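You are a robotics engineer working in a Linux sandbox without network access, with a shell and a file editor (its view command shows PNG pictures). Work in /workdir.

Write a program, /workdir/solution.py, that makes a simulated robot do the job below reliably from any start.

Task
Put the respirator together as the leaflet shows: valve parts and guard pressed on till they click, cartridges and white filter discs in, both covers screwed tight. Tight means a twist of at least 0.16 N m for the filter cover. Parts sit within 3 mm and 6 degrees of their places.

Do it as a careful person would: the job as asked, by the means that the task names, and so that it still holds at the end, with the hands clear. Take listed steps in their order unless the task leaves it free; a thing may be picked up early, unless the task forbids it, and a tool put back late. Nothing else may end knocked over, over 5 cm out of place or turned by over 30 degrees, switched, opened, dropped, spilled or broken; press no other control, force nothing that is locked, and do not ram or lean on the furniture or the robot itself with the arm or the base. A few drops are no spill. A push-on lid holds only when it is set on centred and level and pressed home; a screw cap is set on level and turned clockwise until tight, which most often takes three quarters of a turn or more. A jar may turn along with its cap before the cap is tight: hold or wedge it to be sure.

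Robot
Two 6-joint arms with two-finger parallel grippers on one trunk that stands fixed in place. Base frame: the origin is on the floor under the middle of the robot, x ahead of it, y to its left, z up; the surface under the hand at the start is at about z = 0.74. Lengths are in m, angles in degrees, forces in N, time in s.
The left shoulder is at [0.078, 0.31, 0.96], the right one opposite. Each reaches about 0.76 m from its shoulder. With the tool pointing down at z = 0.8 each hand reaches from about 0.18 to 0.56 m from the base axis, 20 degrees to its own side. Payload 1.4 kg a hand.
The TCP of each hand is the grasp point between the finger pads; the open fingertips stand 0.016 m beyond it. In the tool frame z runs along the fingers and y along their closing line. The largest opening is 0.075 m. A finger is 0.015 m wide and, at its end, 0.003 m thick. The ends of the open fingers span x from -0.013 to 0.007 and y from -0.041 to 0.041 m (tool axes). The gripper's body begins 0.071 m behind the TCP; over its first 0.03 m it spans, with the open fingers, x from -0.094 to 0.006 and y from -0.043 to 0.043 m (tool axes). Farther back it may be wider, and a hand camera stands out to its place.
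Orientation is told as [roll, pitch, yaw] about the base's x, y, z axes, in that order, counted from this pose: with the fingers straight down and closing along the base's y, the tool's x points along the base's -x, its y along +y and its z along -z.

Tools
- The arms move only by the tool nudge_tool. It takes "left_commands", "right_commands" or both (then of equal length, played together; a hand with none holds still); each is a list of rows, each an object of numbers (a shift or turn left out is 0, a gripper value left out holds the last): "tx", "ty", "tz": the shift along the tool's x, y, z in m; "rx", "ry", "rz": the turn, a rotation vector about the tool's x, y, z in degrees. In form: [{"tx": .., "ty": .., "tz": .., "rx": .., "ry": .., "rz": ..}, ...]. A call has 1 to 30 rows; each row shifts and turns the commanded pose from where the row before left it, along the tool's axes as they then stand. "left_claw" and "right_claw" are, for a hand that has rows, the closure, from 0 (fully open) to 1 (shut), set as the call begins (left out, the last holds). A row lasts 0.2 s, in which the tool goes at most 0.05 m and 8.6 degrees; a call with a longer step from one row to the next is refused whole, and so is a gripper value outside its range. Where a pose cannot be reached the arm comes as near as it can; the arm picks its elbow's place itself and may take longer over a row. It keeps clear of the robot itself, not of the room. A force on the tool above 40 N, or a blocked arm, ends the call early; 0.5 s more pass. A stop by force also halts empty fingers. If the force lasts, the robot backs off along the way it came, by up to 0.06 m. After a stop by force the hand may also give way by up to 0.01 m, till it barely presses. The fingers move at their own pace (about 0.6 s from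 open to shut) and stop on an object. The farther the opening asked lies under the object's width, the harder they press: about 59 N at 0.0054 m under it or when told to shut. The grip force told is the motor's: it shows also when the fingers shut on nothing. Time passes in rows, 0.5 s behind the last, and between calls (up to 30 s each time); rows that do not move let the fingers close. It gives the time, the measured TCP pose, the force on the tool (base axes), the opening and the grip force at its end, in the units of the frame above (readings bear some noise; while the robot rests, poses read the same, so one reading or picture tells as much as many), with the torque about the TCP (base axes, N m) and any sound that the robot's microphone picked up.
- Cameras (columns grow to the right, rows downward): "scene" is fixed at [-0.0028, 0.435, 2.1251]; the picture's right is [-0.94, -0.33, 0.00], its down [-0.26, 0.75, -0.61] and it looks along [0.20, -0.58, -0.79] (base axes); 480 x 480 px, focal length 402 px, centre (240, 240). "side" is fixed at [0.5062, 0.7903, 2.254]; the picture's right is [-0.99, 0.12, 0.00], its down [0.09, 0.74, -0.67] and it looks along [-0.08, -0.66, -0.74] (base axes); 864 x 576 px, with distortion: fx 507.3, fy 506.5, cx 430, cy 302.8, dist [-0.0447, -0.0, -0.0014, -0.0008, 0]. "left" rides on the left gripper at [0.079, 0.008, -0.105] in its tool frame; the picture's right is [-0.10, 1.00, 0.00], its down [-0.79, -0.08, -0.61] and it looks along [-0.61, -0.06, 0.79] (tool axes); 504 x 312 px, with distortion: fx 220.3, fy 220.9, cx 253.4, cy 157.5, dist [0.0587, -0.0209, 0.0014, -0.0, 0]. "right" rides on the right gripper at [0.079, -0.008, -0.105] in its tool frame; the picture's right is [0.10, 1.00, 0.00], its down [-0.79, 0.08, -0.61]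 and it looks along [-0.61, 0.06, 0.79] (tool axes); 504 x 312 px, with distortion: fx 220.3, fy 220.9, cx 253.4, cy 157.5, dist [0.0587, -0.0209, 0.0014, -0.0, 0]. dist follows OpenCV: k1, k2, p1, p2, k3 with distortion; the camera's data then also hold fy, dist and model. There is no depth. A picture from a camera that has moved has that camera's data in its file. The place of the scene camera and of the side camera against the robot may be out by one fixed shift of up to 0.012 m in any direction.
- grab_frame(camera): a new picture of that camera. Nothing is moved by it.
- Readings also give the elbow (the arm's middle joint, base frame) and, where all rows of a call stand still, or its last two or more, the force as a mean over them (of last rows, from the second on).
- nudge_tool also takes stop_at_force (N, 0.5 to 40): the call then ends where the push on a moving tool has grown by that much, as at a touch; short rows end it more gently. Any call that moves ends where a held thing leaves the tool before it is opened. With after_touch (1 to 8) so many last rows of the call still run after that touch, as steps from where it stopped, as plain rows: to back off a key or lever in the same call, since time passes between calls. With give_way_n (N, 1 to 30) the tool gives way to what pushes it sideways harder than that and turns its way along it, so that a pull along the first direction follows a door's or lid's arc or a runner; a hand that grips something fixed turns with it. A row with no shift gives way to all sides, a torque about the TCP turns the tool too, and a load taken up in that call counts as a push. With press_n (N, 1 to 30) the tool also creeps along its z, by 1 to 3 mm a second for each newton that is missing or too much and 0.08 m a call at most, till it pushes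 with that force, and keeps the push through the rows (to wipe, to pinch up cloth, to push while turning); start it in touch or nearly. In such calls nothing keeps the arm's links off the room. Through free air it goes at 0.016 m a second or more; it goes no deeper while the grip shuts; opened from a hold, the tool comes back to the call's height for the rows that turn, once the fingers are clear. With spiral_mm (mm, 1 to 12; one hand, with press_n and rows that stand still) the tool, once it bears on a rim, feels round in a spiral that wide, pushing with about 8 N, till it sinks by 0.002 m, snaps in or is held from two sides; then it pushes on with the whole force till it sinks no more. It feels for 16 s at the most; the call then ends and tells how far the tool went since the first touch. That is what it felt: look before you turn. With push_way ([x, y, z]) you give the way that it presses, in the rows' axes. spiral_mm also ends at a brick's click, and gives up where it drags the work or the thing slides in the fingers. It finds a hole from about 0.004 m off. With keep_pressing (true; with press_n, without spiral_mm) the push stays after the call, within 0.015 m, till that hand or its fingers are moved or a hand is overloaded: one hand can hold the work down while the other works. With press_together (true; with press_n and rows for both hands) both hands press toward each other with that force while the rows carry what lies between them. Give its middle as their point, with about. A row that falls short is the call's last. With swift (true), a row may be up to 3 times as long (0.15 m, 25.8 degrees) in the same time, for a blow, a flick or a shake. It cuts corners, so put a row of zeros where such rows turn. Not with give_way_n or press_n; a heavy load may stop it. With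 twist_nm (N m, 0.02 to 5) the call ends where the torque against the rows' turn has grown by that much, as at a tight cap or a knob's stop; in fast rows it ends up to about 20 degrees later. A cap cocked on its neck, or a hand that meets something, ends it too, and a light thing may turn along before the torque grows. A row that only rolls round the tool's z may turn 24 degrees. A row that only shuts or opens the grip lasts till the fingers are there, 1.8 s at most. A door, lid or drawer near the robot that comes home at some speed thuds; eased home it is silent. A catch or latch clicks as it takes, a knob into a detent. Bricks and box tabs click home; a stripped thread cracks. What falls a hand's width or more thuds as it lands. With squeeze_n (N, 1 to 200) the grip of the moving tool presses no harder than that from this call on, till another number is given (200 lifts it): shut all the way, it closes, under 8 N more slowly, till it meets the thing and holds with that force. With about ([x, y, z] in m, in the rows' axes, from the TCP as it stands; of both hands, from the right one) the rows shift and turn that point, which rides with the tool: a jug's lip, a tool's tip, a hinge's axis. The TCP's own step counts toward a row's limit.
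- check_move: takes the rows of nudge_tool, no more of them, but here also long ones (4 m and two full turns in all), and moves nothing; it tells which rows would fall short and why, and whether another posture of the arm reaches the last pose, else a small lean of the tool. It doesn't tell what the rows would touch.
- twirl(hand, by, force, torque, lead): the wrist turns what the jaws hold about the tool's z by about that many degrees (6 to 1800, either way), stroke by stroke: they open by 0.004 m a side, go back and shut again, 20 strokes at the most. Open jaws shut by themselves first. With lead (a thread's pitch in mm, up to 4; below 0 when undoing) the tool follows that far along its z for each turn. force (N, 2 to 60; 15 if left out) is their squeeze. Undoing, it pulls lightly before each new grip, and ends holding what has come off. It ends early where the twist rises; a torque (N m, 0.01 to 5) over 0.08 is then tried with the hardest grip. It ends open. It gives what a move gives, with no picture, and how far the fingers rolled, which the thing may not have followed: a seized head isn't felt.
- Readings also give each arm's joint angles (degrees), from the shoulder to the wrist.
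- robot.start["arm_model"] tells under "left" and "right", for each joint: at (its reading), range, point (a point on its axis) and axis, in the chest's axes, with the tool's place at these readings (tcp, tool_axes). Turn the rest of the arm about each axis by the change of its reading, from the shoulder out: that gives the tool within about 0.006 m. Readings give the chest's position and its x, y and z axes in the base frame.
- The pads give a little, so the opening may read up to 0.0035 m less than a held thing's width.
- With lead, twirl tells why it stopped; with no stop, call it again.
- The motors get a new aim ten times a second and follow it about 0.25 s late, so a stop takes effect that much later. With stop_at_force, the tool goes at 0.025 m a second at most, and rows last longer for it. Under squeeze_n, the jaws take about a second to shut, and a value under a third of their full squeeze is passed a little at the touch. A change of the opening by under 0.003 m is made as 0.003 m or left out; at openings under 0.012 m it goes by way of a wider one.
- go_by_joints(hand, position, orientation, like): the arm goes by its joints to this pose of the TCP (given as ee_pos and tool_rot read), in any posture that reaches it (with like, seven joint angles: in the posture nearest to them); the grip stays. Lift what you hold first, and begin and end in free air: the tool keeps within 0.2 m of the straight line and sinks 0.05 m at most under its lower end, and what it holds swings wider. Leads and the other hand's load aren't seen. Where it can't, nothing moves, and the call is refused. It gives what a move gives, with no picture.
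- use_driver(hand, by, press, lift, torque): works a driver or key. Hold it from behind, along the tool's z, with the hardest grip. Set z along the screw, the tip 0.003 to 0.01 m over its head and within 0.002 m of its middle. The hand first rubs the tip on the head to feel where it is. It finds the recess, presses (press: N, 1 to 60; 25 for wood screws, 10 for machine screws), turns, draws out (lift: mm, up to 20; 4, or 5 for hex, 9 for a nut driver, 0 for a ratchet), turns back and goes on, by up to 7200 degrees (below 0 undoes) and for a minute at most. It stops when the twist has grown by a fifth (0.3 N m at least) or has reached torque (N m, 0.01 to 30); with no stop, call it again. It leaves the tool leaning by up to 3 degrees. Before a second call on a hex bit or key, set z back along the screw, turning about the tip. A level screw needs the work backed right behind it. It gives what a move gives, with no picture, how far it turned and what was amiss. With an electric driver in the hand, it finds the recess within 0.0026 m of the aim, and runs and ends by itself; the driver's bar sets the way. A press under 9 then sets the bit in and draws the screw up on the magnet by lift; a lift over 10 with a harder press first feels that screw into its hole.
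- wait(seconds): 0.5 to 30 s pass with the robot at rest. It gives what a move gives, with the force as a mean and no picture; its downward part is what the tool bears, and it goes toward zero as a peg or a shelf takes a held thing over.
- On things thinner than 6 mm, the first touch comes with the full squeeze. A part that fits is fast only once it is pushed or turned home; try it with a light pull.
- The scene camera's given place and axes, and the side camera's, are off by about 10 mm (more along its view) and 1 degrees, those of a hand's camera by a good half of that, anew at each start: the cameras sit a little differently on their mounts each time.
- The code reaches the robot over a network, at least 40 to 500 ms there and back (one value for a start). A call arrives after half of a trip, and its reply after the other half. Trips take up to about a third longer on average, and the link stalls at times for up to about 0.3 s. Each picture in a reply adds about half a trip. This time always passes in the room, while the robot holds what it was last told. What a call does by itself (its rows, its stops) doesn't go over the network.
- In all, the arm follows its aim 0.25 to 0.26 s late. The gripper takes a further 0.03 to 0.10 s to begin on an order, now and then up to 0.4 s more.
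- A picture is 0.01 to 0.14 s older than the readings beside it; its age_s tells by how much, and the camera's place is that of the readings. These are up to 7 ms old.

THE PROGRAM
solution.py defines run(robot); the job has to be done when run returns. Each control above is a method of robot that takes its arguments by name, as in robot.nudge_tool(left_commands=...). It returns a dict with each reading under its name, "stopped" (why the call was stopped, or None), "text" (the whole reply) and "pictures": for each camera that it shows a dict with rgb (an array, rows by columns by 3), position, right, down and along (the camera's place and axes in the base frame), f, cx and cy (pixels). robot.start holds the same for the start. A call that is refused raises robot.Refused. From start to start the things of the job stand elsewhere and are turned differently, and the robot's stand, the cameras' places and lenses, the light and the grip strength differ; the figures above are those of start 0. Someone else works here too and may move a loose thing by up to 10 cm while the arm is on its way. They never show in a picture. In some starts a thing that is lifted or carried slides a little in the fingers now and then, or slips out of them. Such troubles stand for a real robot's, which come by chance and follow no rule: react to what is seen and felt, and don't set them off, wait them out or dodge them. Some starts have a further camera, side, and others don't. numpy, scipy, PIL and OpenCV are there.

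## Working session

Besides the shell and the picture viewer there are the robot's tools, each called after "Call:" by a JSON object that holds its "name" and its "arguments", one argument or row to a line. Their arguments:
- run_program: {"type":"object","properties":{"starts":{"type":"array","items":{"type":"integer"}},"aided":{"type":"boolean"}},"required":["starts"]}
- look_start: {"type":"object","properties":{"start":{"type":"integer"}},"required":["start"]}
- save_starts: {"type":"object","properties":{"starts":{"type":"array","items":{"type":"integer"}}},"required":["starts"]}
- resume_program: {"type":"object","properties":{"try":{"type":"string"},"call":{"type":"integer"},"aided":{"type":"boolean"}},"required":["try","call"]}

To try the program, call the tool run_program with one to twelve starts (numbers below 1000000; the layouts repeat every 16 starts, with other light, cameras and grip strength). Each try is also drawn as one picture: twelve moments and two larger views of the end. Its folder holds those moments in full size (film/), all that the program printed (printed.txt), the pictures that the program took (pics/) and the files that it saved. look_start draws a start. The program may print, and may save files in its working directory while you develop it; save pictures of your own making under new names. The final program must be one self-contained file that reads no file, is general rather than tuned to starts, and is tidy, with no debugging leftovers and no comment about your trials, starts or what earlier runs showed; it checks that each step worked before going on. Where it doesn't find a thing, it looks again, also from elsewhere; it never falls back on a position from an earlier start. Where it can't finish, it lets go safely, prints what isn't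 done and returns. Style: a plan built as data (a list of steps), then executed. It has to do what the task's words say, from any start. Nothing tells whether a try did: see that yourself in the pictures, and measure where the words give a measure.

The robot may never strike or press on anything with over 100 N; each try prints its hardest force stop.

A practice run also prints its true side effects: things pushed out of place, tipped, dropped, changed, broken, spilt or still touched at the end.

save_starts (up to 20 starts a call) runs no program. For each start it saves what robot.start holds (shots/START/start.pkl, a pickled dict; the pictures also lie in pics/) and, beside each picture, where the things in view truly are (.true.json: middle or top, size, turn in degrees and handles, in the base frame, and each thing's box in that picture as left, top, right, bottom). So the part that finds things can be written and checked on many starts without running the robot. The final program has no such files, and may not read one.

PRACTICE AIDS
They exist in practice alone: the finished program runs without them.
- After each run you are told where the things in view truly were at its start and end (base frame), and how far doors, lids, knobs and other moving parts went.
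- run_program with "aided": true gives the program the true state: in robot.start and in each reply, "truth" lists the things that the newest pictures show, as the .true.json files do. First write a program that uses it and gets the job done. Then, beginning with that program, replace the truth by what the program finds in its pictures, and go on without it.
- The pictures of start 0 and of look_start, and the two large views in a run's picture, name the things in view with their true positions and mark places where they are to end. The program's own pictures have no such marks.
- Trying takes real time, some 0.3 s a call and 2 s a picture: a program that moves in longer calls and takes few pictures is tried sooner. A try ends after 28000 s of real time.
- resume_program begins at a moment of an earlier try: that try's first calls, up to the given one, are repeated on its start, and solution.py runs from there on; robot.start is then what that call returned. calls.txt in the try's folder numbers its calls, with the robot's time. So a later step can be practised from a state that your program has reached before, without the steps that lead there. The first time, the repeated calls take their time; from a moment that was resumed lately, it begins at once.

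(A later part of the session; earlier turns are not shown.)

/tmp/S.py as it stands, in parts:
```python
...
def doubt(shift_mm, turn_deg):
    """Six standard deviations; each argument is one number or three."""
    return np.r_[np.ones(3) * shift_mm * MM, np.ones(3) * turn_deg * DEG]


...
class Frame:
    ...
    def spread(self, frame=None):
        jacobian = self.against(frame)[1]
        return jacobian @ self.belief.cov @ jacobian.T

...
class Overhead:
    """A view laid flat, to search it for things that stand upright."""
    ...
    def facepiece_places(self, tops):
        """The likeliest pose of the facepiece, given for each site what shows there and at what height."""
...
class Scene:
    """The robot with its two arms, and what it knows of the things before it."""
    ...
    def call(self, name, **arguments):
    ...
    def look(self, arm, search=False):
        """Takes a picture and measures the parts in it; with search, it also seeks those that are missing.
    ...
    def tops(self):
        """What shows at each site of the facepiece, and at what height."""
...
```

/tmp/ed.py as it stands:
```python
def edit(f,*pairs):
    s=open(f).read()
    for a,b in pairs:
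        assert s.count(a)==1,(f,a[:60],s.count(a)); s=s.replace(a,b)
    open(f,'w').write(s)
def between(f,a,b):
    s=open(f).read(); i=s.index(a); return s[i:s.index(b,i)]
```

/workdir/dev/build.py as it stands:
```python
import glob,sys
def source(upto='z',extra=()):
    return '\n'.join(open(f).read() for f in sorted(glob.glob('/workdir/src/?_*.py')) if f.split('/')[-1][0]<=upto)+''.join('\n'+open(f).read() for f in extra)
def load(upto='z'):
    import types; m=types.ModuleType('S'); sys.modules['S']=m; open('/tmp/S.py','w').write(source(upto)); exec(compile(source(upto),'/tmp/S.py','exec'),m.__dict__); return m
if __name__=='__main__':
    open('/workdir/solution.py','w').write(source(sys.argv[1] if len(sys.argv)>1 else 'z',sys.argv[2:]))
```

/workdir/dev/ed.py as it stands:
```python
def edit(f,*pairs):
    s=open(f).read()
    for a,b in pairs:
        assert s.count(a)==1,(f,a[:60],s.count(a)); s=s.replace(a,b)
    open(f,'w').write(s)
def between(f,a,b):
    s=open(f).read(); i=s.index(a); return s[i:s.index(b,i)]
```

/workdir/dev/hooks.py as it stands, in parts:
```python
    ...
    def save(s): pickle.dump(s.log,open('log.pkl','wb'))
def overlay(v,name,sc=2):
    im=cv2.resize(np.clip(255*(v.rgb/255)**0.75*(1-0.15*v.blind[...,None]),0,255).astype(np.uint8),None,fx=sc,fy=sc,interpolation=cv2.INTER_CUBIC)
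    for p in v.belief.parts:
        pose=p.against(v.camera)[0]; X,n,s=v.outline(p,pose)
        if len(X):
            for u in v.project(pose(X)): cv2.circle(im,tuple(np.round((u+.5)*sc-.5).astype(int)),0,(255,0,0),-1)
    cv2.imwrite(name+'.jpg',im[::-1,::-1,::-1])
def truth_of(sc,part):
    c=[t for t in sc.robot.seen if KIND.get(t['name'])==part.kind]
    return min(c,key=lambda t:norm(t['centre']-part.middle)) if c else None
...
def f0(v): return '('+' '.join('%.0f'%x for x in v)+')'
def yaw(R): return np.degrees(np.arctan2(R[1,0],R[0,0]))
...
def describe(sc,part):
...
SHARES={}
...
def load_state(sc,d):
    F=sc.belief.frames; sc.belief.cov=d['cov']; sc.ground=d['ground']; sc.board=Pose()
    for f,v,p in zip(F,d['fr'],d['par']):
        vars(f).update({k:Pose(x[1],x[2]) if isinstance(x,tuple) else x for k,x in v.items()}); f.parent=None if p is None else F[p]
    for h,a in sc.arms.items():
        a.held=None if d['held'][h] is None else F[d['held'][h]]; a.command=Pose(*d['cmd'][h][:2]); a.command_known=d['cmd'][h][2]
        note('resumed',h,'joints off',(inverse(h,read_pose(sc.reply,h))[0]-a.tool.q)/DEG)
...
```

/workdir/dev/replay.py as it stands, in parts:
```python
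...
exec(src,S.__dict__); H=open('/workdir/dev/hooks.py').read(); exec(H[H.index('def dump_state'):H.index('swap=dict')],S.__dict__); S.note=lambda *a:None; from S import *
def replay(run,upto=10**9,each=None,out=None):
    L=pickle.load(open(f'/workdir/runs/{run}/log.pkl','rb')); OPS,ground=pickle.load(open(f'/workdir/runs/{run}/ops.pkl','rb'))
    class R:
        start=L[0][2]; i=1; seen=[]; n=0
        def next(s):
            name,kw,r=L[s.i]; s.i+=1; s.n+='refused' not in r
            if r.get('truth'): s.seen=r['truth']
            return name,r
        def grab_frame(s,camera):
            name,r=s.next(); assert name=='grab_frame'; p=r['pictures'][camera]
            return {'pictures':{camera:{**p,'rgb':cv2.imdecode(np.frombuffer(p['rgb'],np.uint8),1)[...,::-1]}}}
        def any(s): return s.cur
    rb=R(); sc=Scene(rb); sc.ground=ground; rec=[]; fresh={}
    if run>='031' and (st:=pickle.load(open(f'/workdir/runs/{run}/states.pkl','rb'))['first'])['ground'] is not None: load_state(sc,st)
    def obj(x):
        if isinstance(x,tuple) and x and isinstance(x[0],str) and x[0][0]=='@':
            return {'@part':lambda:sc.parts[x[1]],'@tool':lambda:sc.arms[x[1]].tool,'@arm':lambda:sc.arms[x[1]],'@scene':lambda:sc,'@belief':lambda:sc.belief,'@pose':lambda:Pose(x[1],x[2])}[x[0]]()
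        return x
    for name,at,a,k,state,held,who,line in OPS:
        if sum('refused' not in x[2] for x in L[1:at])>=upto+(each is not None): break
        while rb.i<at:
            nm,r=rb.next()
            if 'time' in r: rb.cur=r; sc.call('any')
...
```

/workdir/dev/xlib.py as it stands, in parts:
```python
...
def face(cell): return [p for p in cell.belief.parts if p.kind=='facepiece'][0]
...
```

```bash
cd /workdir && cat > dev/t31.py <<'E'
from replay import *
import types
H=open('/workdir/dev/hooks.py').read()
RUN='031_start23'
sts=pickle.load(open(f'/workdir/runs/{RUN}/states.pkl','rb')); L=pickle.load(open(f'/workdir/runs/{RUN}/log.pkl','rb'))
L=[x for x in L if 'refused' not in x[2]]
def scene_at(n):
    rb=types.SimpleNamespace(start=[x[2] for x in L[:n+1] if 'time' in x[2]][-1],seen=[]); sc=Scene(rb); load_state(sc,sts[n]); return sc,rb
def run_to(sc,rb,n0,n1,search=True):
    for n in range(n0+1,n1+1):
        name,kw,r=L[n]
        if name=='grab_frame':
            c=kw['camera']; p=r['pictures'][c]; rb.seen=r['truth']
            rb.grab_frame=lambda camera:{'pictures':{c:{**p,'rgb':cv2.imdecode(np.frombuffer(p['rgb'],np.uint8),1)[...,::-1]}}}
            SHARES.clear(); sh=sc.look(sc.arms[c],search); yield n,c,sh
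        elif 'time' in r: rb.any=lambda:r; sc.call('any')
if __name__=='__main__':
    sc,rb=scene_at(1018); print('spread',np.sqrt(np.diag(sc.face.spread()))/doubt(1,1))
    for n,c,sh in run_to(sc,rb,1018,1034):
        print(n,c,describe(sc,sc.face),sc.face.seen,sc.face.missed,{p.kind:s for p,s in SHARES.items()},[SHARES.get(p) for p in sc.covers],[(f0(p.t*1000),round(yaw(p.R))) for p in Overhead(sc.view).facepiece_places(sc.tops())]); overlay(sc.view,'/tmp/o%d'%n,1)
    print(sc.tops())
E
cd dev && OMP_NUM_THREADS=1 python3 t31.py && python3 -c "
import cv2,numpy as np
cv2.imwrite('/tmp/m.png',np.vstack([np.hstack([cv2.imread('/tmp/o%d.jpg'%n) for n in r]) for r in ((1021,1023,1026),(1028,1031,1034))]))"
```

```text
spread [0.9 1.2 0.5 0.2 0.2 0.3]
1021 right face(388 -72 787) t1 y65 err(-6 -7 -0) t0 y72 323 1 {'cover': ['94!', '94!'], 'facepiece': ['50!', '50!']} [['100'], ['94!', '94!']] []
1023 right face(387 -72 787) t1 y65 err(-7 -7 0) t0 y72 323 2 {'cover': ['62!', '62!'], 'facepiece': ['17!', '17!']} [['100'], ['62!', '62!']] []
1026 left face(387 -71 787) t1 y65 err(-7 -6 0) t0 y72 0 3 {'cover': ['38!', '38!'], 'facepiece': ['33!', '33!']} [['100'], ['38!', '38!']] []
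1028 left face(387 -71 787) t1 y66 err(-7 -6 0) t0 y72 0 3 {'cover': ['97']} [['-', '-'], ['97']] []
1031 right face(387 -71 787) t1 y66 err(-7 -6 0) t0 y72 0 3 {'cover': ['-', '-']} [['95'], ['-', '-']] []
1034 left face(387 -70 787) t1 y66 err(-7 -5 0) t0 y72 0 3 {'cover': ['-', '-']} [['93'], ['-', '-']] []
{'port': ('orange', np.float64(0.067)), 'first cup': ('white', np.float64(0.09338661693184261)), 'second cup': ('white', np.float64(0.0935))}
```

View /tmp/m.png

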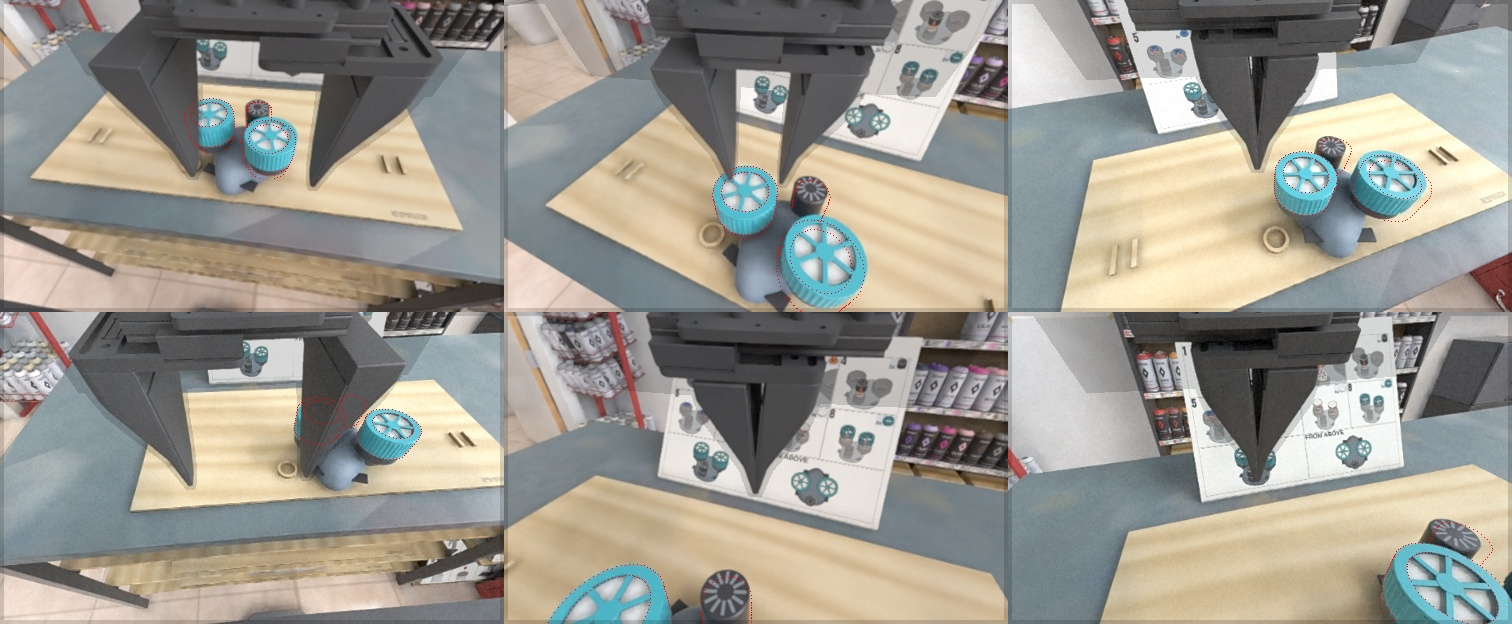

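```bash
cd /workdir && python3 - <<'E'
import sys; sys.path.insert(0,'dev')
from ed import edit
edit('dev/replay.py',("def replay(run,upto=10**9,each=None,out=None):","def replay(run,upto=10**9,each=None,out=None,since='first'):"),
("['first'])['ground'] is not None: load_state(sc,st)\n","""[since])['ground'] is not None:
        while since!='first' and rb.n<since:
            nm,r=rb.next()
            if 'time' in r: rb.cur=r; sc.call('any')
        load_state(sc,st)
    OPS=[o for o in OPS if o[1]>=rb.i]
"""),
("    OPS=[o for o in OPS if o[1]>=rb.i]\n","    OPS=[o for o in OPS if o[1]>rb.i or since=='first']\n"))
E
cat > dev/t32.py <<'E'
from replay import *
H=open('/workdir/dev/hooks.py').read(); exec(H[H.index('def overlay'):H.index('def truth_of')])
run=sys.argv[1]; since=int(sys.argv[2]); want=list(map(int,sys.argv[3:]))
def each(sc,who,arm,parts,bad):
    n=sc.robot.n
    if n in want:
        print(n,who,describe(sc,sc.face),[(p.kind,s) for p,s in SHARES.items()],bad); overlay(sc.view,'/tmp/o%d'%n,1.5)
replay(run,max(want),each,None,since)
E
cd dev; export OMP_NUM_THREADS=1; (python3 t32.py 031_start23 928 950 952 981 1013 &  python3 t32.py 031_start23 696 744 770; wait); python3 -c "
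import cv2,numpy as np
cv2.imwrite('/tmp/m.png',np.vstack([np.hstack([cv2.imread('/tmp/o%d.jpg'%n) for n in r]) for r in ((952,1013),(744,770))]))"
```

```text
950 set_fork face(384 -72 787) t1 y71 err(-7 -6 -0) t0 y74 [('cover', ['82']), ('cover', ['-', '-']), ('facepiece', ['87'])] 
952 set_fork face(383 -73 787) t1 y71 err(-8 -7 -0) t0 y74 [('cover', ['51!', '45!', '64']), ('cover', ['-', '-']), ('facepiece', ['78'])] 
1013 stroke face(389 -73 787) t1 y65 err(-5 -6 0) t0 y70 [('cover', ['61!', '13!', '50!']), ('cover', ['-', '-']), ('facepiece', ['81'])]  !!
744 stroke face(384 -74 787) t1 y84 err(-3 -3 0) t0 y80 [('cover', ['-', '-']), ('cover', ['-', '-']), ('facepiece', ['67!', '67!'])] 
770 stroke face(386 -71 787) t1 y76 err(-3 -3 0) t0 y72 [('cover', ['-', '-']), ('cover', ['46!', '46!', '40!']), ('facepiece', ['53!', '53!'])] 
```

View /tmp/m.png

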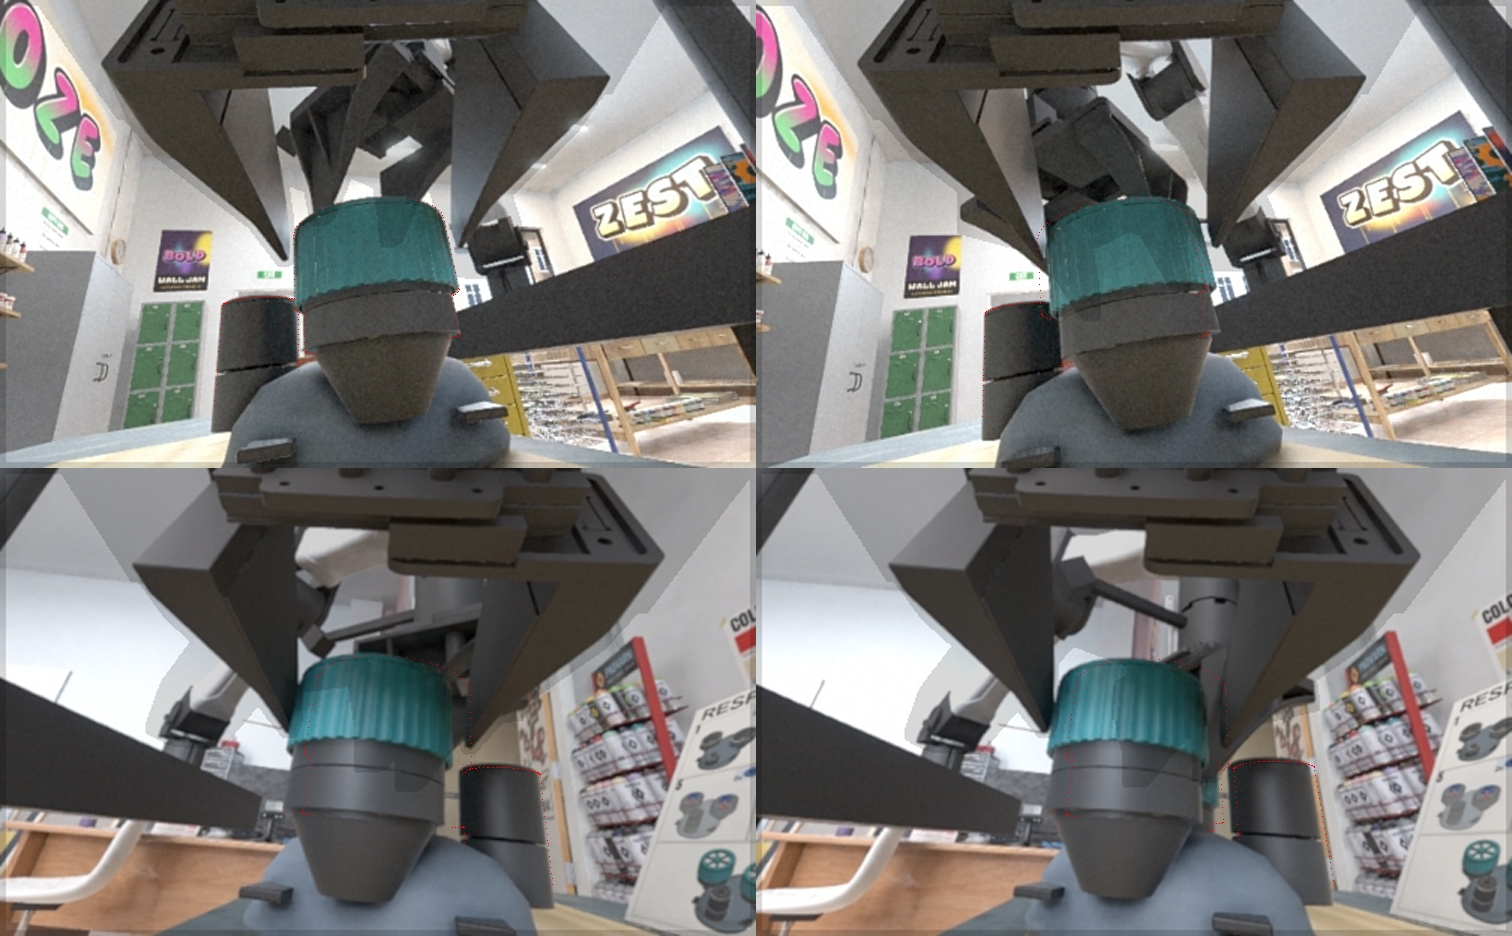

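```bash
cd /workdir && ls && wc -l src/* && cat src/f_move.py
```

```text
dev
pics
runs
shots
solution.py
src
start0
  146 src/a_geom.py
  159 src/b_shapes.py
  193 src/c_filter.py
  216 src/d_sight.py
  115 src/e_find.py
  178 src/f_move.py
  186 src/g_scene.py
  232 src/h_plan.py
  442 src/i_job.py
 1867 total

# ---------------------------------------------------------------- moving

ROW_KEYS = ("tx", "ty", "tz", "rx", "ry", "rz")
JOINT_LAG = np.array([0.22, 0.7, 0.2, 0.38, 0.35, 0.28]) * DEG   # how far a joint trails its command
IDLE_LAG = np.array([1.5, 0.6, 5, 0.6, 0.6, 1.5])                # how much of that a resting joint may keep
JOINT_SAG = np.array([0, 0.1, 0, 0.15, 0, 0]) * DEG
JOINT_STIFFNESS = np.array([80, 80, 80, 10, 10, 10.0])   # N m a radian
SHOULDER, WRIST = [1], [3, 4]                            # the joints that stick the least
FULL_OPENING = 0.075
HOVER_Z = 0.91


class Trouble(Exception):
    """A step did not work out."""


def row(start, move):
    return dict(zip(ROW_KEYS, np.r_[move[:3] @ start.R, move[3:] @ start.R / DEG].tolist()))


class Arm:
    """Drives one arm. Poses given to it are true ones; 'command' is in terms of the readings."""

    def __init__(self, scene, hand):
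        self.scene, self.hand = scene, hand
        self.command, self.command_known = read_pose(scene.reply, hand), False
        self.tool = Tool(scene.belief, hand, inverse(hand, self.command)[0])
        self.pivot = (arm_base(hand) + JOINT_POINTS[0])[:2]
        self.held = None
        self.release = FULL_OPENING     # the opening that frees what it works on

    def reading(self, name):
        return self.scene.reply[f"{self.hand}_{name}"]

    def bearing(self, point):
        x, y = point[:2] - self.pivot
        return np.arctan2(y, x)

    def distance(self, points):
        return np.linalg.norm(points[..., :2] - self.pivot, axis=-1)

    def slack(self, pose):
        """By how many degrees a pose is within reach."""
        q, stretch = self.tool.joints_for(pose)
        return min((q - JOINT_LOW).min() / DEG, (JOINT_HIGH - q).min() / DEG, stretch / MM - 3)

    def raised(self, pose, z=HOVER_Z):
        """A pose at no less than this height, leaning outward as much as it must to be in reach."""
        tries = [Pose([*pose.t[:2], max(pose.t[2], z)], rot(rot(UP * self.bearing(pose.t)) @ [0, -lean, 0]) @ pose.R)
                 for lean in np.arange(0, 25, 2) * DEG]
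        return next((each for each in tries if self.slack(each) > 1.5), max(tries, key=self.slack))

    def clears_body(self, pose):
        """Whether the robot's own check lets the hand go down to this pose, with the other arm out of the way."""
        self.scene.park(self.scene.arms[OTHER[self.hand]])
        above, goal = (forward(self.hand, self.tool.joints_for(each)[0])[0] for each in (self.raised(pose), pose))
        rows = [row(self.command, self.command.step_to(above)), row(above, above.step_to(goal))]
        return "no clear posture" not in self.scene.robot.check_move(**{self.hand + "_commands": rows})["text"]

    def send(self, commands=(), still=1, opening=None, pace=1.0, may_stop=False, **options):
        """Runs the command through these poses; returns why the robot stopped, if it did and may."""
        rows = []
        for goal in commands:
            move = self.command.step_to(goal)
            count = int(np.ceil(max(norm(move[:3]) / 0.04 / pace, norm(move[3:]) / (7.5 * DEG) / pace, 1)))
            for _ in range(count):
                rows.append(row(self.command, move / count))
                self.command = self.command.nudged(move / count)
        rows += [{}] * still
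        if opening is not None:
            options[self.hand + "_claw"] = float(np.clip(1 - opening / FULL_OPENING, 0, 1))
        for first in range(0, len(rows), 30):
            reply = self.scene.call("nudge_tool", **{self.hand + "_commands": rows[first:first + 30]}, **options)
            why = reply["stopped"] or next((key for key in reply if "out of reach" in key), None)
            if why:
                for arm in self.scene.arms.values() if reply["stopped"] else [self]:
                    arm.command, arm.command_known = read_pose(reply, arm.hand), "now the measured one" in why
                if not may_stop:
                    raise Trouble(f"the {self.hand} arm stopped: {why}")
                return why
        return None

    def aim(self, q, before):
        """The command under which the joints, coming from 'before', come to rest at q."""
        q = q - JOINT_SAG + JOINT_LAG * np.clip((q - before) / (0.4 * DEG), -1, 1)
        return forward(self.hand, np.clip(q, JOINT_LOW, JOINT_HIGH))[0]

    def line(self, pose, **options):
        """Straight to a pose."""
        if self.slack(pose) < -1:
            raise Trouble(f"the {self.hand} arm does not reach")
        return self.send([self.aim(self.tool.joints_for(pose)[0], self.tool.q)], **options)

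    def rise(self, z=HOVER_Z, pace=0.6):
        """Straight up; in free air the robot's command is then set anew if it is in doubt."""
        now = self.tool.pose
        if now.t[2] < z - 0.012:
            steps = [self.raised(now, height) for height in (min(now.t[2] + 0.03, z), z)]
            self.send([self.aim(self.tool.joints_for(pose)[0], self.tool.q) for pose in steps], pace=pace)
        lag = inverse(self.hand, self.command)[0] - self.tool.q
        if not self.command_known or np.abs(lag[[0, 4, 5]]).max() > 1.5 * DEG:
            command = read_pose(self.scene.reply, self.hand)
            self.scene.call("go_by_joints", hand=self.hand, position=self.reading("ee_pos"),
                            orientation=self.reading("tool_rot"), like=self.reading("joint angles"))
            self.command, self.command_known = command, True

    def travel(self, pose, z=HOVER_Z, **options):
        """Up to a safe height and over to above a pose, with all joints turning evenly."""
        self.rise(z)
        start, goal = self.tool.q, self.tool.joints_for(self.raised(pose, z))[0]
        if np.abs(goal - start).max() > 2 * DEG or options:
            count = int(np.abs(goal - start).max() / (6 * DEG)) + 1
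            path = [forward(self.hand, start + (goal - start) * i / count)[0] for i in range(1, count)]
            self.send(path + [self.aim(goal, start)], **options)

    def miss(self, pose, point):
        """By how much a point of the hand is off the place that it has at the given pose."""
        return pose(point) - self.tool.pose(point)

    def levers(self, point):
        """How a point of the hand moves with each joint."""
        now, jacobian, _ = forward(self.hand, self.tool.q)
        return carried(jacobian, now.R @ point)[:3]

    def turns_to(self, pose, point, joints, axes=np.eye(3)):
        """The turns of these joints that bring a point of the hand to its place at the pose, along these axes."""
        turns = np.zeros(6)
        turns[joints] = np.linalg.pinv(axes @ self.levers(point)[:, joints]) @ axes @ self.miss(pose, point)
        return turns

    def turn_joints(self, turns, point):
        """Turns joints by small angles, slowly; each is first strained until it is about to slip."""
        way = np.sign(turns) * (np.abs(turns) > 0.06 * DEG)
        rest = self.tool.q - JOINT_SAG
        lag = (inverse(self.hand, self.command)[0] - rest) / JOINT_LAG
        poised = rest + JOINT_LAG * np.where(way, way * np.clip(way * lag, 0.85, 2), np.clip(lag, -IDLE_LAG, IDLE_LAG))
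        count = int(norm(self.levers(point) @ turns) / (2.5 * MM)) + 1
        path = np.linspace(poised, poised + turns * np.abs(way), count + 1)[1:]
        self.send([forward(self.hand, q)[0] for q in np.clip(path, JOINT_LOW, JOINT_HIGH)])

    def trim(self, pose, point, within=0.5 * MM, over=1.2 * MM, tries=8):
        """Brings a point of the hand to its place at the pose, over a short way and with little force;
        it may stay 'over' too high and 2 mm too low."""
        for _ in range(tries):
            miss = self.miss(pose, point)
            if not -over < miss[2] < 2 * MM:
                self.turn_joints(self.turns_to(pose, point, SHOULDER + WRIST), point)
            elif norm(miss[:2]) > within:
                self.turn_joints(self.turns_to(pose, point, WRIST, np.eye(3)[:2]), point)
        return self.miss(pose, point)

    def line_up(self, pose, point, within=0.4 * MM, axes=None):
        """Turns the wrist until the shoulder alone would swing a point of the hand to its place at the pose,
        or until it is there along these axes. Tells whether it was so from the first."""
        for count in range(6):
            turns = self.turns_to(pose, point, SHOULDER + WRIST) if axes is None else self.turns_to(pose, point, WRIST, axes)
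            turns[SHOULDER] = 0
            if norm(self.levers(point) @ turns) < within:
                break
            self.turn_joints(turns, point)
        return count == 0

    def sink(self, pose, point):
        """Swings a point of the hand down to its height at the pose. The shoulder moves in jerks, so it moves alone."""
        for _ in range(3):
            if self.miss(pose, point)[2] < -MM:
                self.turn_joints(self.turns_to(pose, point, SHOULDER, UP[None]), point)

    def pushing(self, q, point, force):
        """The command under which the arm, held up at q, pushes with this force at a point of the hand."""
        now, jacobian, _ = forward(self.hand, q + self.tool.error[:6])
        torques = force @ carried(jacobian, now.R @ point)[:3]
        return forward(self.hand, np.clip(q - JOINT_SAG + torques / JOINT_STIFFNESS, JOINT_LOW, JOINT_HIGH))[0]

    def relax(self):
        """Stops pushing."""
        self.send([forward(self.hand, self.tool.q - JOINT_SAG)[0]], still=2, pace=0.4, may_stop=True)
```

```bash
cd /workdir && cat src/i_job.py
```

```text
# ---------------------------------------------------------------- handling the parts

CREEP = doubt(0.4, 0.4)                         # how a held part may shift between two looks
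SLIDE = doubt((1, 1, 0.15), (0.2, 0.2, 1))      # how the facepiece may slide when it is touched
PRESS_FORCES = (9, 14, 19, 24, 28, 32, 35, 38)
CLICKING = ("seat", "orange", "guard", "blue")
# Where to try a part that does not go in: so many mm outward from the arm, and to the left.
TRIALS = ((0, 0), (1.1, 0), (0.3, 1.3), (0.3, -1.3), (-1.2, 0), (0, 0), (1.8, 1.5), (1.8, -1.5), (-1.5, 1.7), (-1.5, -1.7))
THREAD, PITCH = 720 * DEG, 3 * MM
TIGHT_TWIST = 0.3                               # N m, well over the 0.16 asked for
TIGHT_HEIGHT = 69.5                             # mm, of the foot of a cover that is screwed home


def watch(scene, arm, *parts):
    """Looks how the held part sits, and whether these others are still about where they were thought to be."""
    if arm.held:
        arm.held.loosen(CREEP)
    shown = scene.look(arm)
    for part in parts + (arm.held,):
        found = scene.view.found.get(part)
        if found is None or shown[part] is None or shown[part] and found.mean() > 0.66:
            continue
        before = scene.belief.snapshot()
        if part is arm.held:
            part.loosen(doubt(3, 8))
        else:
            (part.parent or part).loosen(doubt((4, 4, 0.3), (0.3, 0.3, 5)))
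        if not scene.view.measure(part, least=0.58, count=1.15 * found.sum()):
            scene.belief.restore(before)
            if part is arm.held and not shown[part]:
                continue
            if found.mean() < 0.4 and not shown[part]:
                raise Trouble(f"the {NAMES[part.kind]} has moved")
        part.missed = 0


def come_round(scene, grip):
    """From just above a part, comes down round it and grips it."""
    arm, part, how = grip.arm, grip.part, grip.how
    clear = how.top - how.low
    arm.trim(grip_pose(grip, clear + 5), TIP, 1.5 * MM, 3 * MM, tries=4)
    watch(scene, arm, part)
    arm.line_up(grip_pose(grip, clear - 1), TIP, 0.6 * MM)
    arm.sink(grip_pose(grip, clear - 2), TIP)
    for up in np.linspace(clear - 2, 0, int((clear - 2) / 8) + 2)[1:]:
        arm.trim(grip_pose(grip, up), TIP, MM, (3 if up else 1.2) * MM, tries=3 if up else 6)
    watch(scene, arm, part)
    if norm(arm.miss(grip_pose(grip), TIP)) > 3.5 * MM:
        raise Trouble("the fingers do not get round the " + NAMES[part.kind])
    arm.send(still=9, opening=0, squeeze_n=how.squeeze)
    if not 0.35 * how.width < arm.tool.opening / MM < how.width + 4:
        raise Trouble("the grip missed")


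def take(scene, grip):
    """Goes to a part, grips it and lifts it."""
    arm, part, how = grip.arm, grip.part, grip.how
    scene.park(scene.arms[OTHER[arm.hand]])
    arm.release = min((how.width + 2 * how.gap) * MM, FULL_OPENING)
    arm.travel(grip_pose(grip), opening=arm.release)
    watch(scene, arm, part)
    for up, pace in ((35, 1), (8, 0.3)):
        arm.line(arm.raised(grip_pose(grip, how.top - how.low + up), 0), pace=pace)
        watch(scene, arm, part)
    come_round(scene, grip)
    part.hand_to(arm.tool)
    part.loosen(doubt((0.7, 1.5, 0.7), 3 if how.width < 35 else 1))
    arm.held, part.site = part, None
    watch(scene, arm)
    arm.rise(arm.tool.pose.t[2] + 0.055, pace=0.4)
    watch(scene, arm)


def let_go(scene, arm, opening, onto):
    arm.relax()
    part, arm.held, arm.release = arm.held, None, opening
    part.hand_to(onto)
    arm.send(still=5, opening=opening)


def put_down(scene, arm, pose, z=HOVER_Z):
    """Sets the held part down on the board, with the hand at this pose."""
    part, inward = arm.held, np.r_[arm.pivot - pose.t[:2], 0] / arm.distance(pose.t)
    pose = max((pose.shifted(inward * way * MM) for way in range(0, 21, 4)),
               key=lambda each: min(arm.slack(each.shifted(12 * MM * UP)), 1))
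    arm.travel(pose, z, pace=0.6)
    watch(scene, arm)
    arm.line(pose.shifted(12 * MM * UP), pace=0.5)
    watch(scene, arm)
    for up in (5, 0, -3):
        arm.trim(pose.shifted(up * MM * UP), TIP, 1.5 * MM, tries=3)
    let_go(scene, arm, arm.release, None)
    part.loosen(doubt(3, 12 if abs(part.pose.R[2, 2]) < 0.99 else 4))
    scene.level(part, BOARD_Z)
    arm.rise()
    watch(scene, arm, part)


def unload(scene, arm, taker):
    """Frees a hand: the facepiece goes back to its place, another part to where 'taker' reaches it."""
    if arm.held is scene.face:
        put_down(scene, arm, scene.face_stood @ scene.face.local.inv(), arm.tool.pose.t[2])
    else:
        put_down(scene, arm, holding(arm, arm.held.local, *choose_rest(scene, arm, taker)))


def make_handy(scene, sites, limit):
    """Moves the facepiece to where the arms reach these sites with ease."""
    for _ in range(3):
        shift = choose_shift(scene, sites, limit)
        if not shift:
            return
        grip, goal = shift
        scene.face_stood = scene.face.pose
        take(scene, grip)
        put_down(scene, grip.arm, goal @ scene.face.local.inv(), grip.arm.tool.pose.t[2])


def place_on(scene, part, site):
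    """How far a part is off the axis of a site, and the height of its foot, in mm."""
    off = (part.against(scene.face)[0].t - SITES[site]) / MM
    return norm(off[:2]), off[2]


def lower_in(scene, arm, site):
    """Brings the held part over a site and lowers it until it rests there."""
    part, face = arm.held, scene.face
    how = HANDLING[part.kind]
    near, inside = min(how.above, how.entry + 5.5), max(how.entry - 3, how.seated - 1)

    def at(z, aside=(0, 0)):
        point = face.pose(SITES[site] + UP * z * MM)
        return holding(arm, part.local, point + rot(UP * arm.bearing(point)) @ [*aside, 0] * MM)

    def descend(start, end, aside=(0, 0)):
        for z in np.linspace(start, end, int(np.ceil((start - end) / 5)) + 1)[1:]:
            miss = arm.trim(at(z, aside), part.local.t, 0.7 * MM, (2 if z > how.seated else 1) * MM, tries=3)
            watch(scene, arm, face)
            if miss[2] < -3 * MM:
                return

    arm.travel(at(how.above))
    watch(scene, arm, face)
    for up, pace in ((20, 1), (6, 0.25)):
        arm.line(arm.raised(at(how.above + up), 0), pace=pace)
        watch(scene, arm, face)
    if part.missed > 2:
        raise Trouble(f"the {NAMES[part.kind]} has slipped")
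    if how.above > near:
        arm.trim(at(how.above + 1), part.local.t, over=2.5 * MM)
        watch(scene, arm, face)
        descend(how.above, near + 4)
    for aside in TRIALS:
        arm.trim(at(near, aside), part.local.t, 2 * MM, 2.5 * MM, tries=4)
        for _ in range(4):
            watch(scene, arm, face)
            if arm.line_up(at(how.entry, aside), part.local.t):
                break
        arm.sink(at(inside), part.local.t)
        watch(scene, arm, face)
        if part.kind == "white":
            return
        if place_on(scene, part, site)[1] < how.entry - 1:
            descend(max(inside, how.seated), how.seated)
        arm.send([arm.pushing(arm.tool.q, part.local.t, -force * UP) for force in (2, 4, 5)], still=3)
        face.loosen(0.4 * SLIDE)
        watch(scene, arm, face)
        if place_on(scene, part, site)[1] < how.seated + how.leeway:
            return
        arm.relax()
    raise Trouble(f"the {NAMES[part.kind]} does not go into its place")


def press_home(scene, arm, site):
    """Pushes harder and harder until it clicks. The push slants toward the facepiece's middle, lest it tip."""
    part, clicks = arm.held, scene.clicks
    if HANDLING[part.kind].squeeze < 20:
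        arm.send(still=5, opening=0, squeeze_n=20)
    q, start = arm.tool.q, arm.tool.pose.t
    way = -UP - 0.2 * scene.face.pose.R @ SITES[site] / norm(SITES[site]) * (site in CUPS)
    force = 5
    for more in PRESS_FORCES:
        stop = arm.send([arm.pushing(q, part.local.t, way * each) for each in np.linspace(force, more, 4)[1:]],
                        still=3, may_stop=True)
        force = more * (not stop)
        if stop or scene.clicks > clicks or norm(arm.tool.pose.t - start) > 0.025:
            break
    if force:
        arm.send([arm.pushing(q, part.local.t, way * each) for each in np.linspace(force, 0, 6)[1:]], still=2, may_stop=True)
    scene.face.loosen(3 * SLIDE)
    if scene.clicks == clicks:
        raise Trouble(f"the {NAMES[part.kind]} did not click")


def sweep(arm, start, centre, angle, push=0, step=STROKE_STEP, **options):
    """Turns the hand from a pose about the upright through a point, pushing down with so many N."""
    q, lag, commands = arm.tool.q, 0, []
    for part in np.linspace(0, angle, int(np.ceil(abs(angle) / step - 0.01)) + 1)[1:]:
        turn = rot(UP * part)
        before, q = q, arm.tool.joints_for(Pose(centre + turn @ (start.t - centre), turn @ start.R))[0]
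        lag = np.clip(lag + 2 * (q - before), -JOINT_LAG, JOINT_LAG)
        commands.append(arm.pushing(q + lag, TIP, -push * UP))
    return arm.send(commands, still=2, pace=1.12, **options)


def catch_thread(scene, arm, site):
    """An easy grip lets the cover settle level; after a first little turn it stays on."""
    cover = arm.held
    arm.send(still=4, opening=0, squeeze_n=TURNING.squeeze)
    cover.loosen(doubt(0.7, 2))
    watch(scene, arm, scene.face)
    cover.turned = 30 * DEG
    sweep(arm, arm.tool.pose, cover.pose.t, -cover.turned, push=4, step=4 * DEG)
    scene.face.loosen(doubt((2, 2, 0.15), (0.2, 0.2, 3)))


def disown(part, why):
    """Takes it that a part only lies loose on the facepiece."""
    part.hand_to(None)
    part.loosen(doubt(4, 6))
    part.site = None
    raise Trouble(f"the {NAMES[part.kind]} {why}")


def leave_on(scene, arm, site):
    """Lets go of the part at a site and checks that it sits there."""
    part, face = arm.held, scene.face
    how = HANDLING[part.kind]
    let_go(scene, arm, min((how.width + 10) * MM, FULL_OPENING), face)
    seated = Pose(SITES[site] + UP * how.seated * MM, turn_onto(part.local.R[:, 2], UP) @ part.local.R)
    part.restart(seated, doubt((3, 3, 0.4) if part.kind == "white" else (0.6, 0.6, 3), 2), face)
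    face.loosen(SLIDE)
    part.site, part.missed = site, 0
    watch(scene, arm, face)
    arm.rise()
    watch(scene, arm, face)
    off, height = place_on(scene, part, site)
    if part.kind in CLICKING:
        part.restart(seated, doubt(0, 0), face)
    elif part.missed > 1 or off > 2.4 or height > how.seated + how.leeway:
        disown(part, "does not sit in its place")
    elif part.kind == "cover":
        part.restart(seated, doubt((0.2, 0.2, 0.7), 0.2), face)
    else:
        part.restart(Pose([*part.local.t[:2], seated.t[2]]), doubt(0, 0), face)
    part.firm = part.kind != "cover"


def fit(scene, step):
    """Fits one part of a kind, or at least brings it nearer to that."""
    free = [site for site in step.sites if all(part.kind != step.kind for part in scene.fitted(site))]
    arm = next((arm for arm in scene.arms.values() if arm.held), None)
    if arm and arm.held is scene.face:
        return unload(scene, arm, arm)
    scene.survey([part for part in scene.parts if not part.site and not (arm and part is arm.held)
                  and (part.seen or part.kind in (step.kind, "facepiece"))])
    if not arm:
        scene.settle()
        make_handy(scene, step.sites, 0.5 if any(part.kind == "white" and part.site for part in scene.parts) else 0.468)
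        grip = choose_grip(scene, [part for part in scene.parts if part.kind == step.kind and not part.site], free)[0]
        take(scene, grip)
        arm = grip.arm
    part, how = arm.held, HANDLING[arm.held.kind]
    axis = part.local.R[:, 2]
    handy = (part.kind == step.kind and part.missed < 3 and abs(axis[1]) < 0.2
             and -3 < np.arctan2(-axis[0], -axis[2]) / DEG < how.steepest + 5)
    sites = [site for site in free if handy and serves(scene, arm, part.local, how, site) > 0]
    if not sites:
        places = np.array([scene.face.pose(SITES[site]) for site in free])
        return unload(scene, arm, min(scene.arms.values(), key=lambda each: each.distance(places).min()))
    site = min(sites, key=lambda site: arm.distance(scene.face.pose(SITES[site])))
    scene.park(scene.arms[OTHER[arm.hand]])
    lower_in(scene, arm, site)
    if step.finish:
        step.finish(scene, arm, site)
    leave_on(scene, arm, site)


def leave_fork(scene, holder):
    """Draws a hand that lies low and flat back before it rises."""
    pose = holder.tool.pose
    if pose.R[2, 2] > -0.75 and pose.t[2] < HOVER_Z - 0.03 and not holder.held:
        back = -pose.R[:, 2] * [1, 1, 0]
        holder.send([Pose(0.05 * back / norm(back) + 0.015 * UP) @ holder.command], pace=0.3, may_stop=True)


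def set_fork(scene, holder, fork, cover):
    """Slides a hand's open fingers round a cover from the side, without gripping it."""
    holder.release = FULL_OPENING
    holder.travel(fork_pose(scene, *fork, 60), opening=FULL_OPENING)
    for back, pace in ((60, 0.7), (30, 0.4), (12, 0.2), (0, 0.2)):
        holder.line(fork_pose(scene, *fork, back), pace=pace)
        watch(scene, holder, cover)
        holder.line_up(fork_pose(scene, *fork, back), TIP, 0.8 * MM, holder.tool.pose.R[:, 1:2].T)
    if norm(holder.miss(fork_pose(scene, *fork), TIP)) > 12 * MM:
        raise Trouble("the fork does not get round the cover")


def stroke(scene, strokes, cover, other, undo=False):
    """Grips a cover, turns it, lets go and rises. Returns the angle, and whether the twist ended it."""
    arm, face = strokes.arm, scene.face
    first, last = (strokes.last, strokes.first) if undo else (strokes.first, strokes.last)
    grip = Grip(0, arm, cover, None, TURNING, first, strokes.lean)
    ready = grip_pose(grip, TURNING.top - TURNING.low + 9)
    back = rotvec(arm.tool.pose.R @ ready.R.T)[2]
    if abs(back) > 10 * DEG:
        turn, centre = rot(UP * back), ready(TIP)
        sweep(arm, Pose(centre + turn @ (ready.t - centre), turn @ ready.R), centre, -back, step=8 * DEG)
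    else:
        arm.line(ready, pace=0.4)
    watch(scene, arm, cover)
    come_round(scene, grip)
    if undo or cover.turned + first - last > THREAD - 30 * DEG:
        arm.send(still=4, opening=0, squeeze_n=30)
    start, gripped = arm.tool.pose, cover.against(arm.tool)[0]
    stop = sweep(arm, start, cover.pose.t, last - first, push=4, may_stop=True, **{} if undo else {"twist_nm": TIGHT_TWIST})
    arm.relax()
    angle = -rotvec(arm.tool.pose.R @ start.R.T)[2]
    cover.turned += angle
    cover.loosen(doubt((0, 0, abs(angle) / (2 * np.pi) * PITCH / MM), 0))
    face.loosen(doubt((8, 8, 0.15), (0.2, 0.2, 6)))
    scene.belief.observe(cover, arm.tool, gripped, np.eye(6)[:2] / MM)
    arm.send(still=4, opening=FULL_OPENING)
    watch(scene, strokes.holder, other)
    clear = arm.tool.pose
    for up in (8, 16, 25):
        arm.trim(clear.shifted(UP * up * MM), TIP, 2 * MM, 4 * MM, tries=2)
    return angle, "torque" in str(stop)


def tighten(scene, step):
    """Screws a cover on, stroke by stroke, while the other hand keeps the facepiece from turning along."""
    for arm in scene.arms.values():
        if arm.held:
            unload(scene, arm, arm)
    scene.survey([scene.face] + scene.covers)
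    plans = [(choose_strokes(scene, cover.site), cover) for cover in scene.covers if not cover.tight]
    if not any(plan[0] for plan in plans):
        make_handy(scene, CUPS, 0.44)
        raise Trouble("the facepiece had to be moved for the hands to get at the cover")
    strokes, cover = min((plan for plan in plans if plan[0]), key=lambda plan: plan[0].score)
    arm, holder, other = strokes.arm, strokes.holder, next(each for each in scene.covers if each is not cover)
    scene.park(holder)
    arm.release = FULL_OPENING
    arm.travel(at_site(scene, cover.site, TURNING_Z, strokes.first, strokes.lean), opening=FULL_OPENING)
    watch(scene, arm, cover, other)
    set_fork(scene, holder, strokes.fork, other)
    stops = 0
    while stops < 2:
        if cover.turned > THREAD + 400 * DEG:
            disown(cover, "has not caught its thread")
        angle, stopped = stroke(scene, strokes, cover, other)
        if not stopped and angle < 15 * DEG:
            raise Trouble("the hand does not turn")
        stops = stopped * (1 + stops * (angle < 25 * DEG))
    watch(scene, arm, cover)
    if place_on(scene, cover, cover.site)[1] > TIGHT_HEIGHT + 3.5:
        for _ in range(int(cover.turned / (strokes.first - strokes.last)) + 2):
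            stroke(scene, strokes, cover, other, undo=True)
        disown(cover, "was cocked")
    cover.restart(Pose(SITES[cover.site] + UP * TIGHT_HEIGHT * MM), doubt((0.2, 0.2, 0.7), 0.2), scene.face)
    cover.tight = True
    arm.rise()
    leave_fork(scene, holder)
    scene.park(holder)


def recover(scene):
    """Brings both hands into free air, holding only what they still have."""
    for arm in sorted(scene.arms.values(), key=lambda arm: arm.tool.pose.R[2, 2]):
        part = arm.held
        if part and arm.tool.opening < 0.3 * HANDLING[part.kind].width * MM:
            part.hand_to(None)
            arm.held, part.seen = None, 0
        if not arm.held and arm.tool.pose.t[2] < HOVER_Z - 0.012:
            arm.send(still=5, opening=arm.release, may_stop=True)
        leave_fork(scene, arm)
        arm.rise()


# ---------------------------------------------------------------- the job

def find(scene, step):
    scene.board, scene.ground = find_furniture(scene.survey([scene.face], least=2 * len(LOOKOUTS)))
    scene.survey(scene.parts)


def done(scene, step):
    if step.skill is find:
        return scene.board is not None
    fitted = [part for part in scene.parts if part.kind == step.kind and part.site]
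    return sum(part.tight or step.skill is fit for part in fitted) >= step.count


Step = namedtuple("Step", "text skill kind sites count finish", defaults=(None,) * 4)
PLAN = [
    Step("find the facepiece and the parts", find),
    Step("press the valve seat into the small port", fit, "seat", PORT, 1, press_home),
    Step("press the orange disc onto the seat's pin", fit, "orange", PORT, 1, press_home),
    Step("press the guard on", fit, "guard", PORT, 1, press_home),
    Step("press a blue disc onto the pin in one cup", fit, "blue", CUPS, 1, press_home),
    Step("press a blue disc onto the pin in the other cup", fit, "blue", CUPS, 2, press_home),
    Step("put one cartridge in", fit, "cartridge", CUPS, 1),
    Step("put the other cartridge in", fit, "cartridge", CUPS, 2),
    Step("lay a white disc on one cartridge", fit, "white", CUPS, 1),
    Step("lay a white disc on the other cartridge", fit, "white", CUPS, 2),
    Step("set one cover on", fit, "cover", CUPS, 1, catch_thread),
    Step("set the other cover on", fit, "cover", CUPS, 2, catch_thread),
    Step("screw one cover tight", tighten, "cover", CUPS, 1),
    Step("screw the other cover tight", tighten, "cover", CUPS, 2),
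]
TRIES = 8


def attempt(scene, text, skill, *arguments):
    try:
        skill(scene, *arguments)
    except (Trouble, scene.robot.Refused) as trouble:
        print(f"{text}: {trouble}")
        return False
    return True


def run(robot):
    scene, tries = Scene(robot), dict.fromkeys(PLAN, 0)
    while True:
        step = next((step for step in PLAN if not done(scene, step)), None)
        if step is None or tries[step] == TRIES:
            break
        tries[step] += 1
        if not attempt(scene, step.text, step.skill, step):
            any(attempt(scene, "get clear", recover) for _ in range(3))
    for arm in scene.arms.values():
        for _ in range(3):
            if arm.held:
                attempt(scene, "put down what is in hand", unload, arm, arm)
        attempt(scene, "draw back", Scene.park, arm)
    left = [step.text for step in PLAN if not done(scene, step)]
    if scene.pops:
        left.append("keep the valve parts clicked in (one was heard to pop)")
    print("Not done: " + "; ".join(left) if left else "The respirator is put together.")
```

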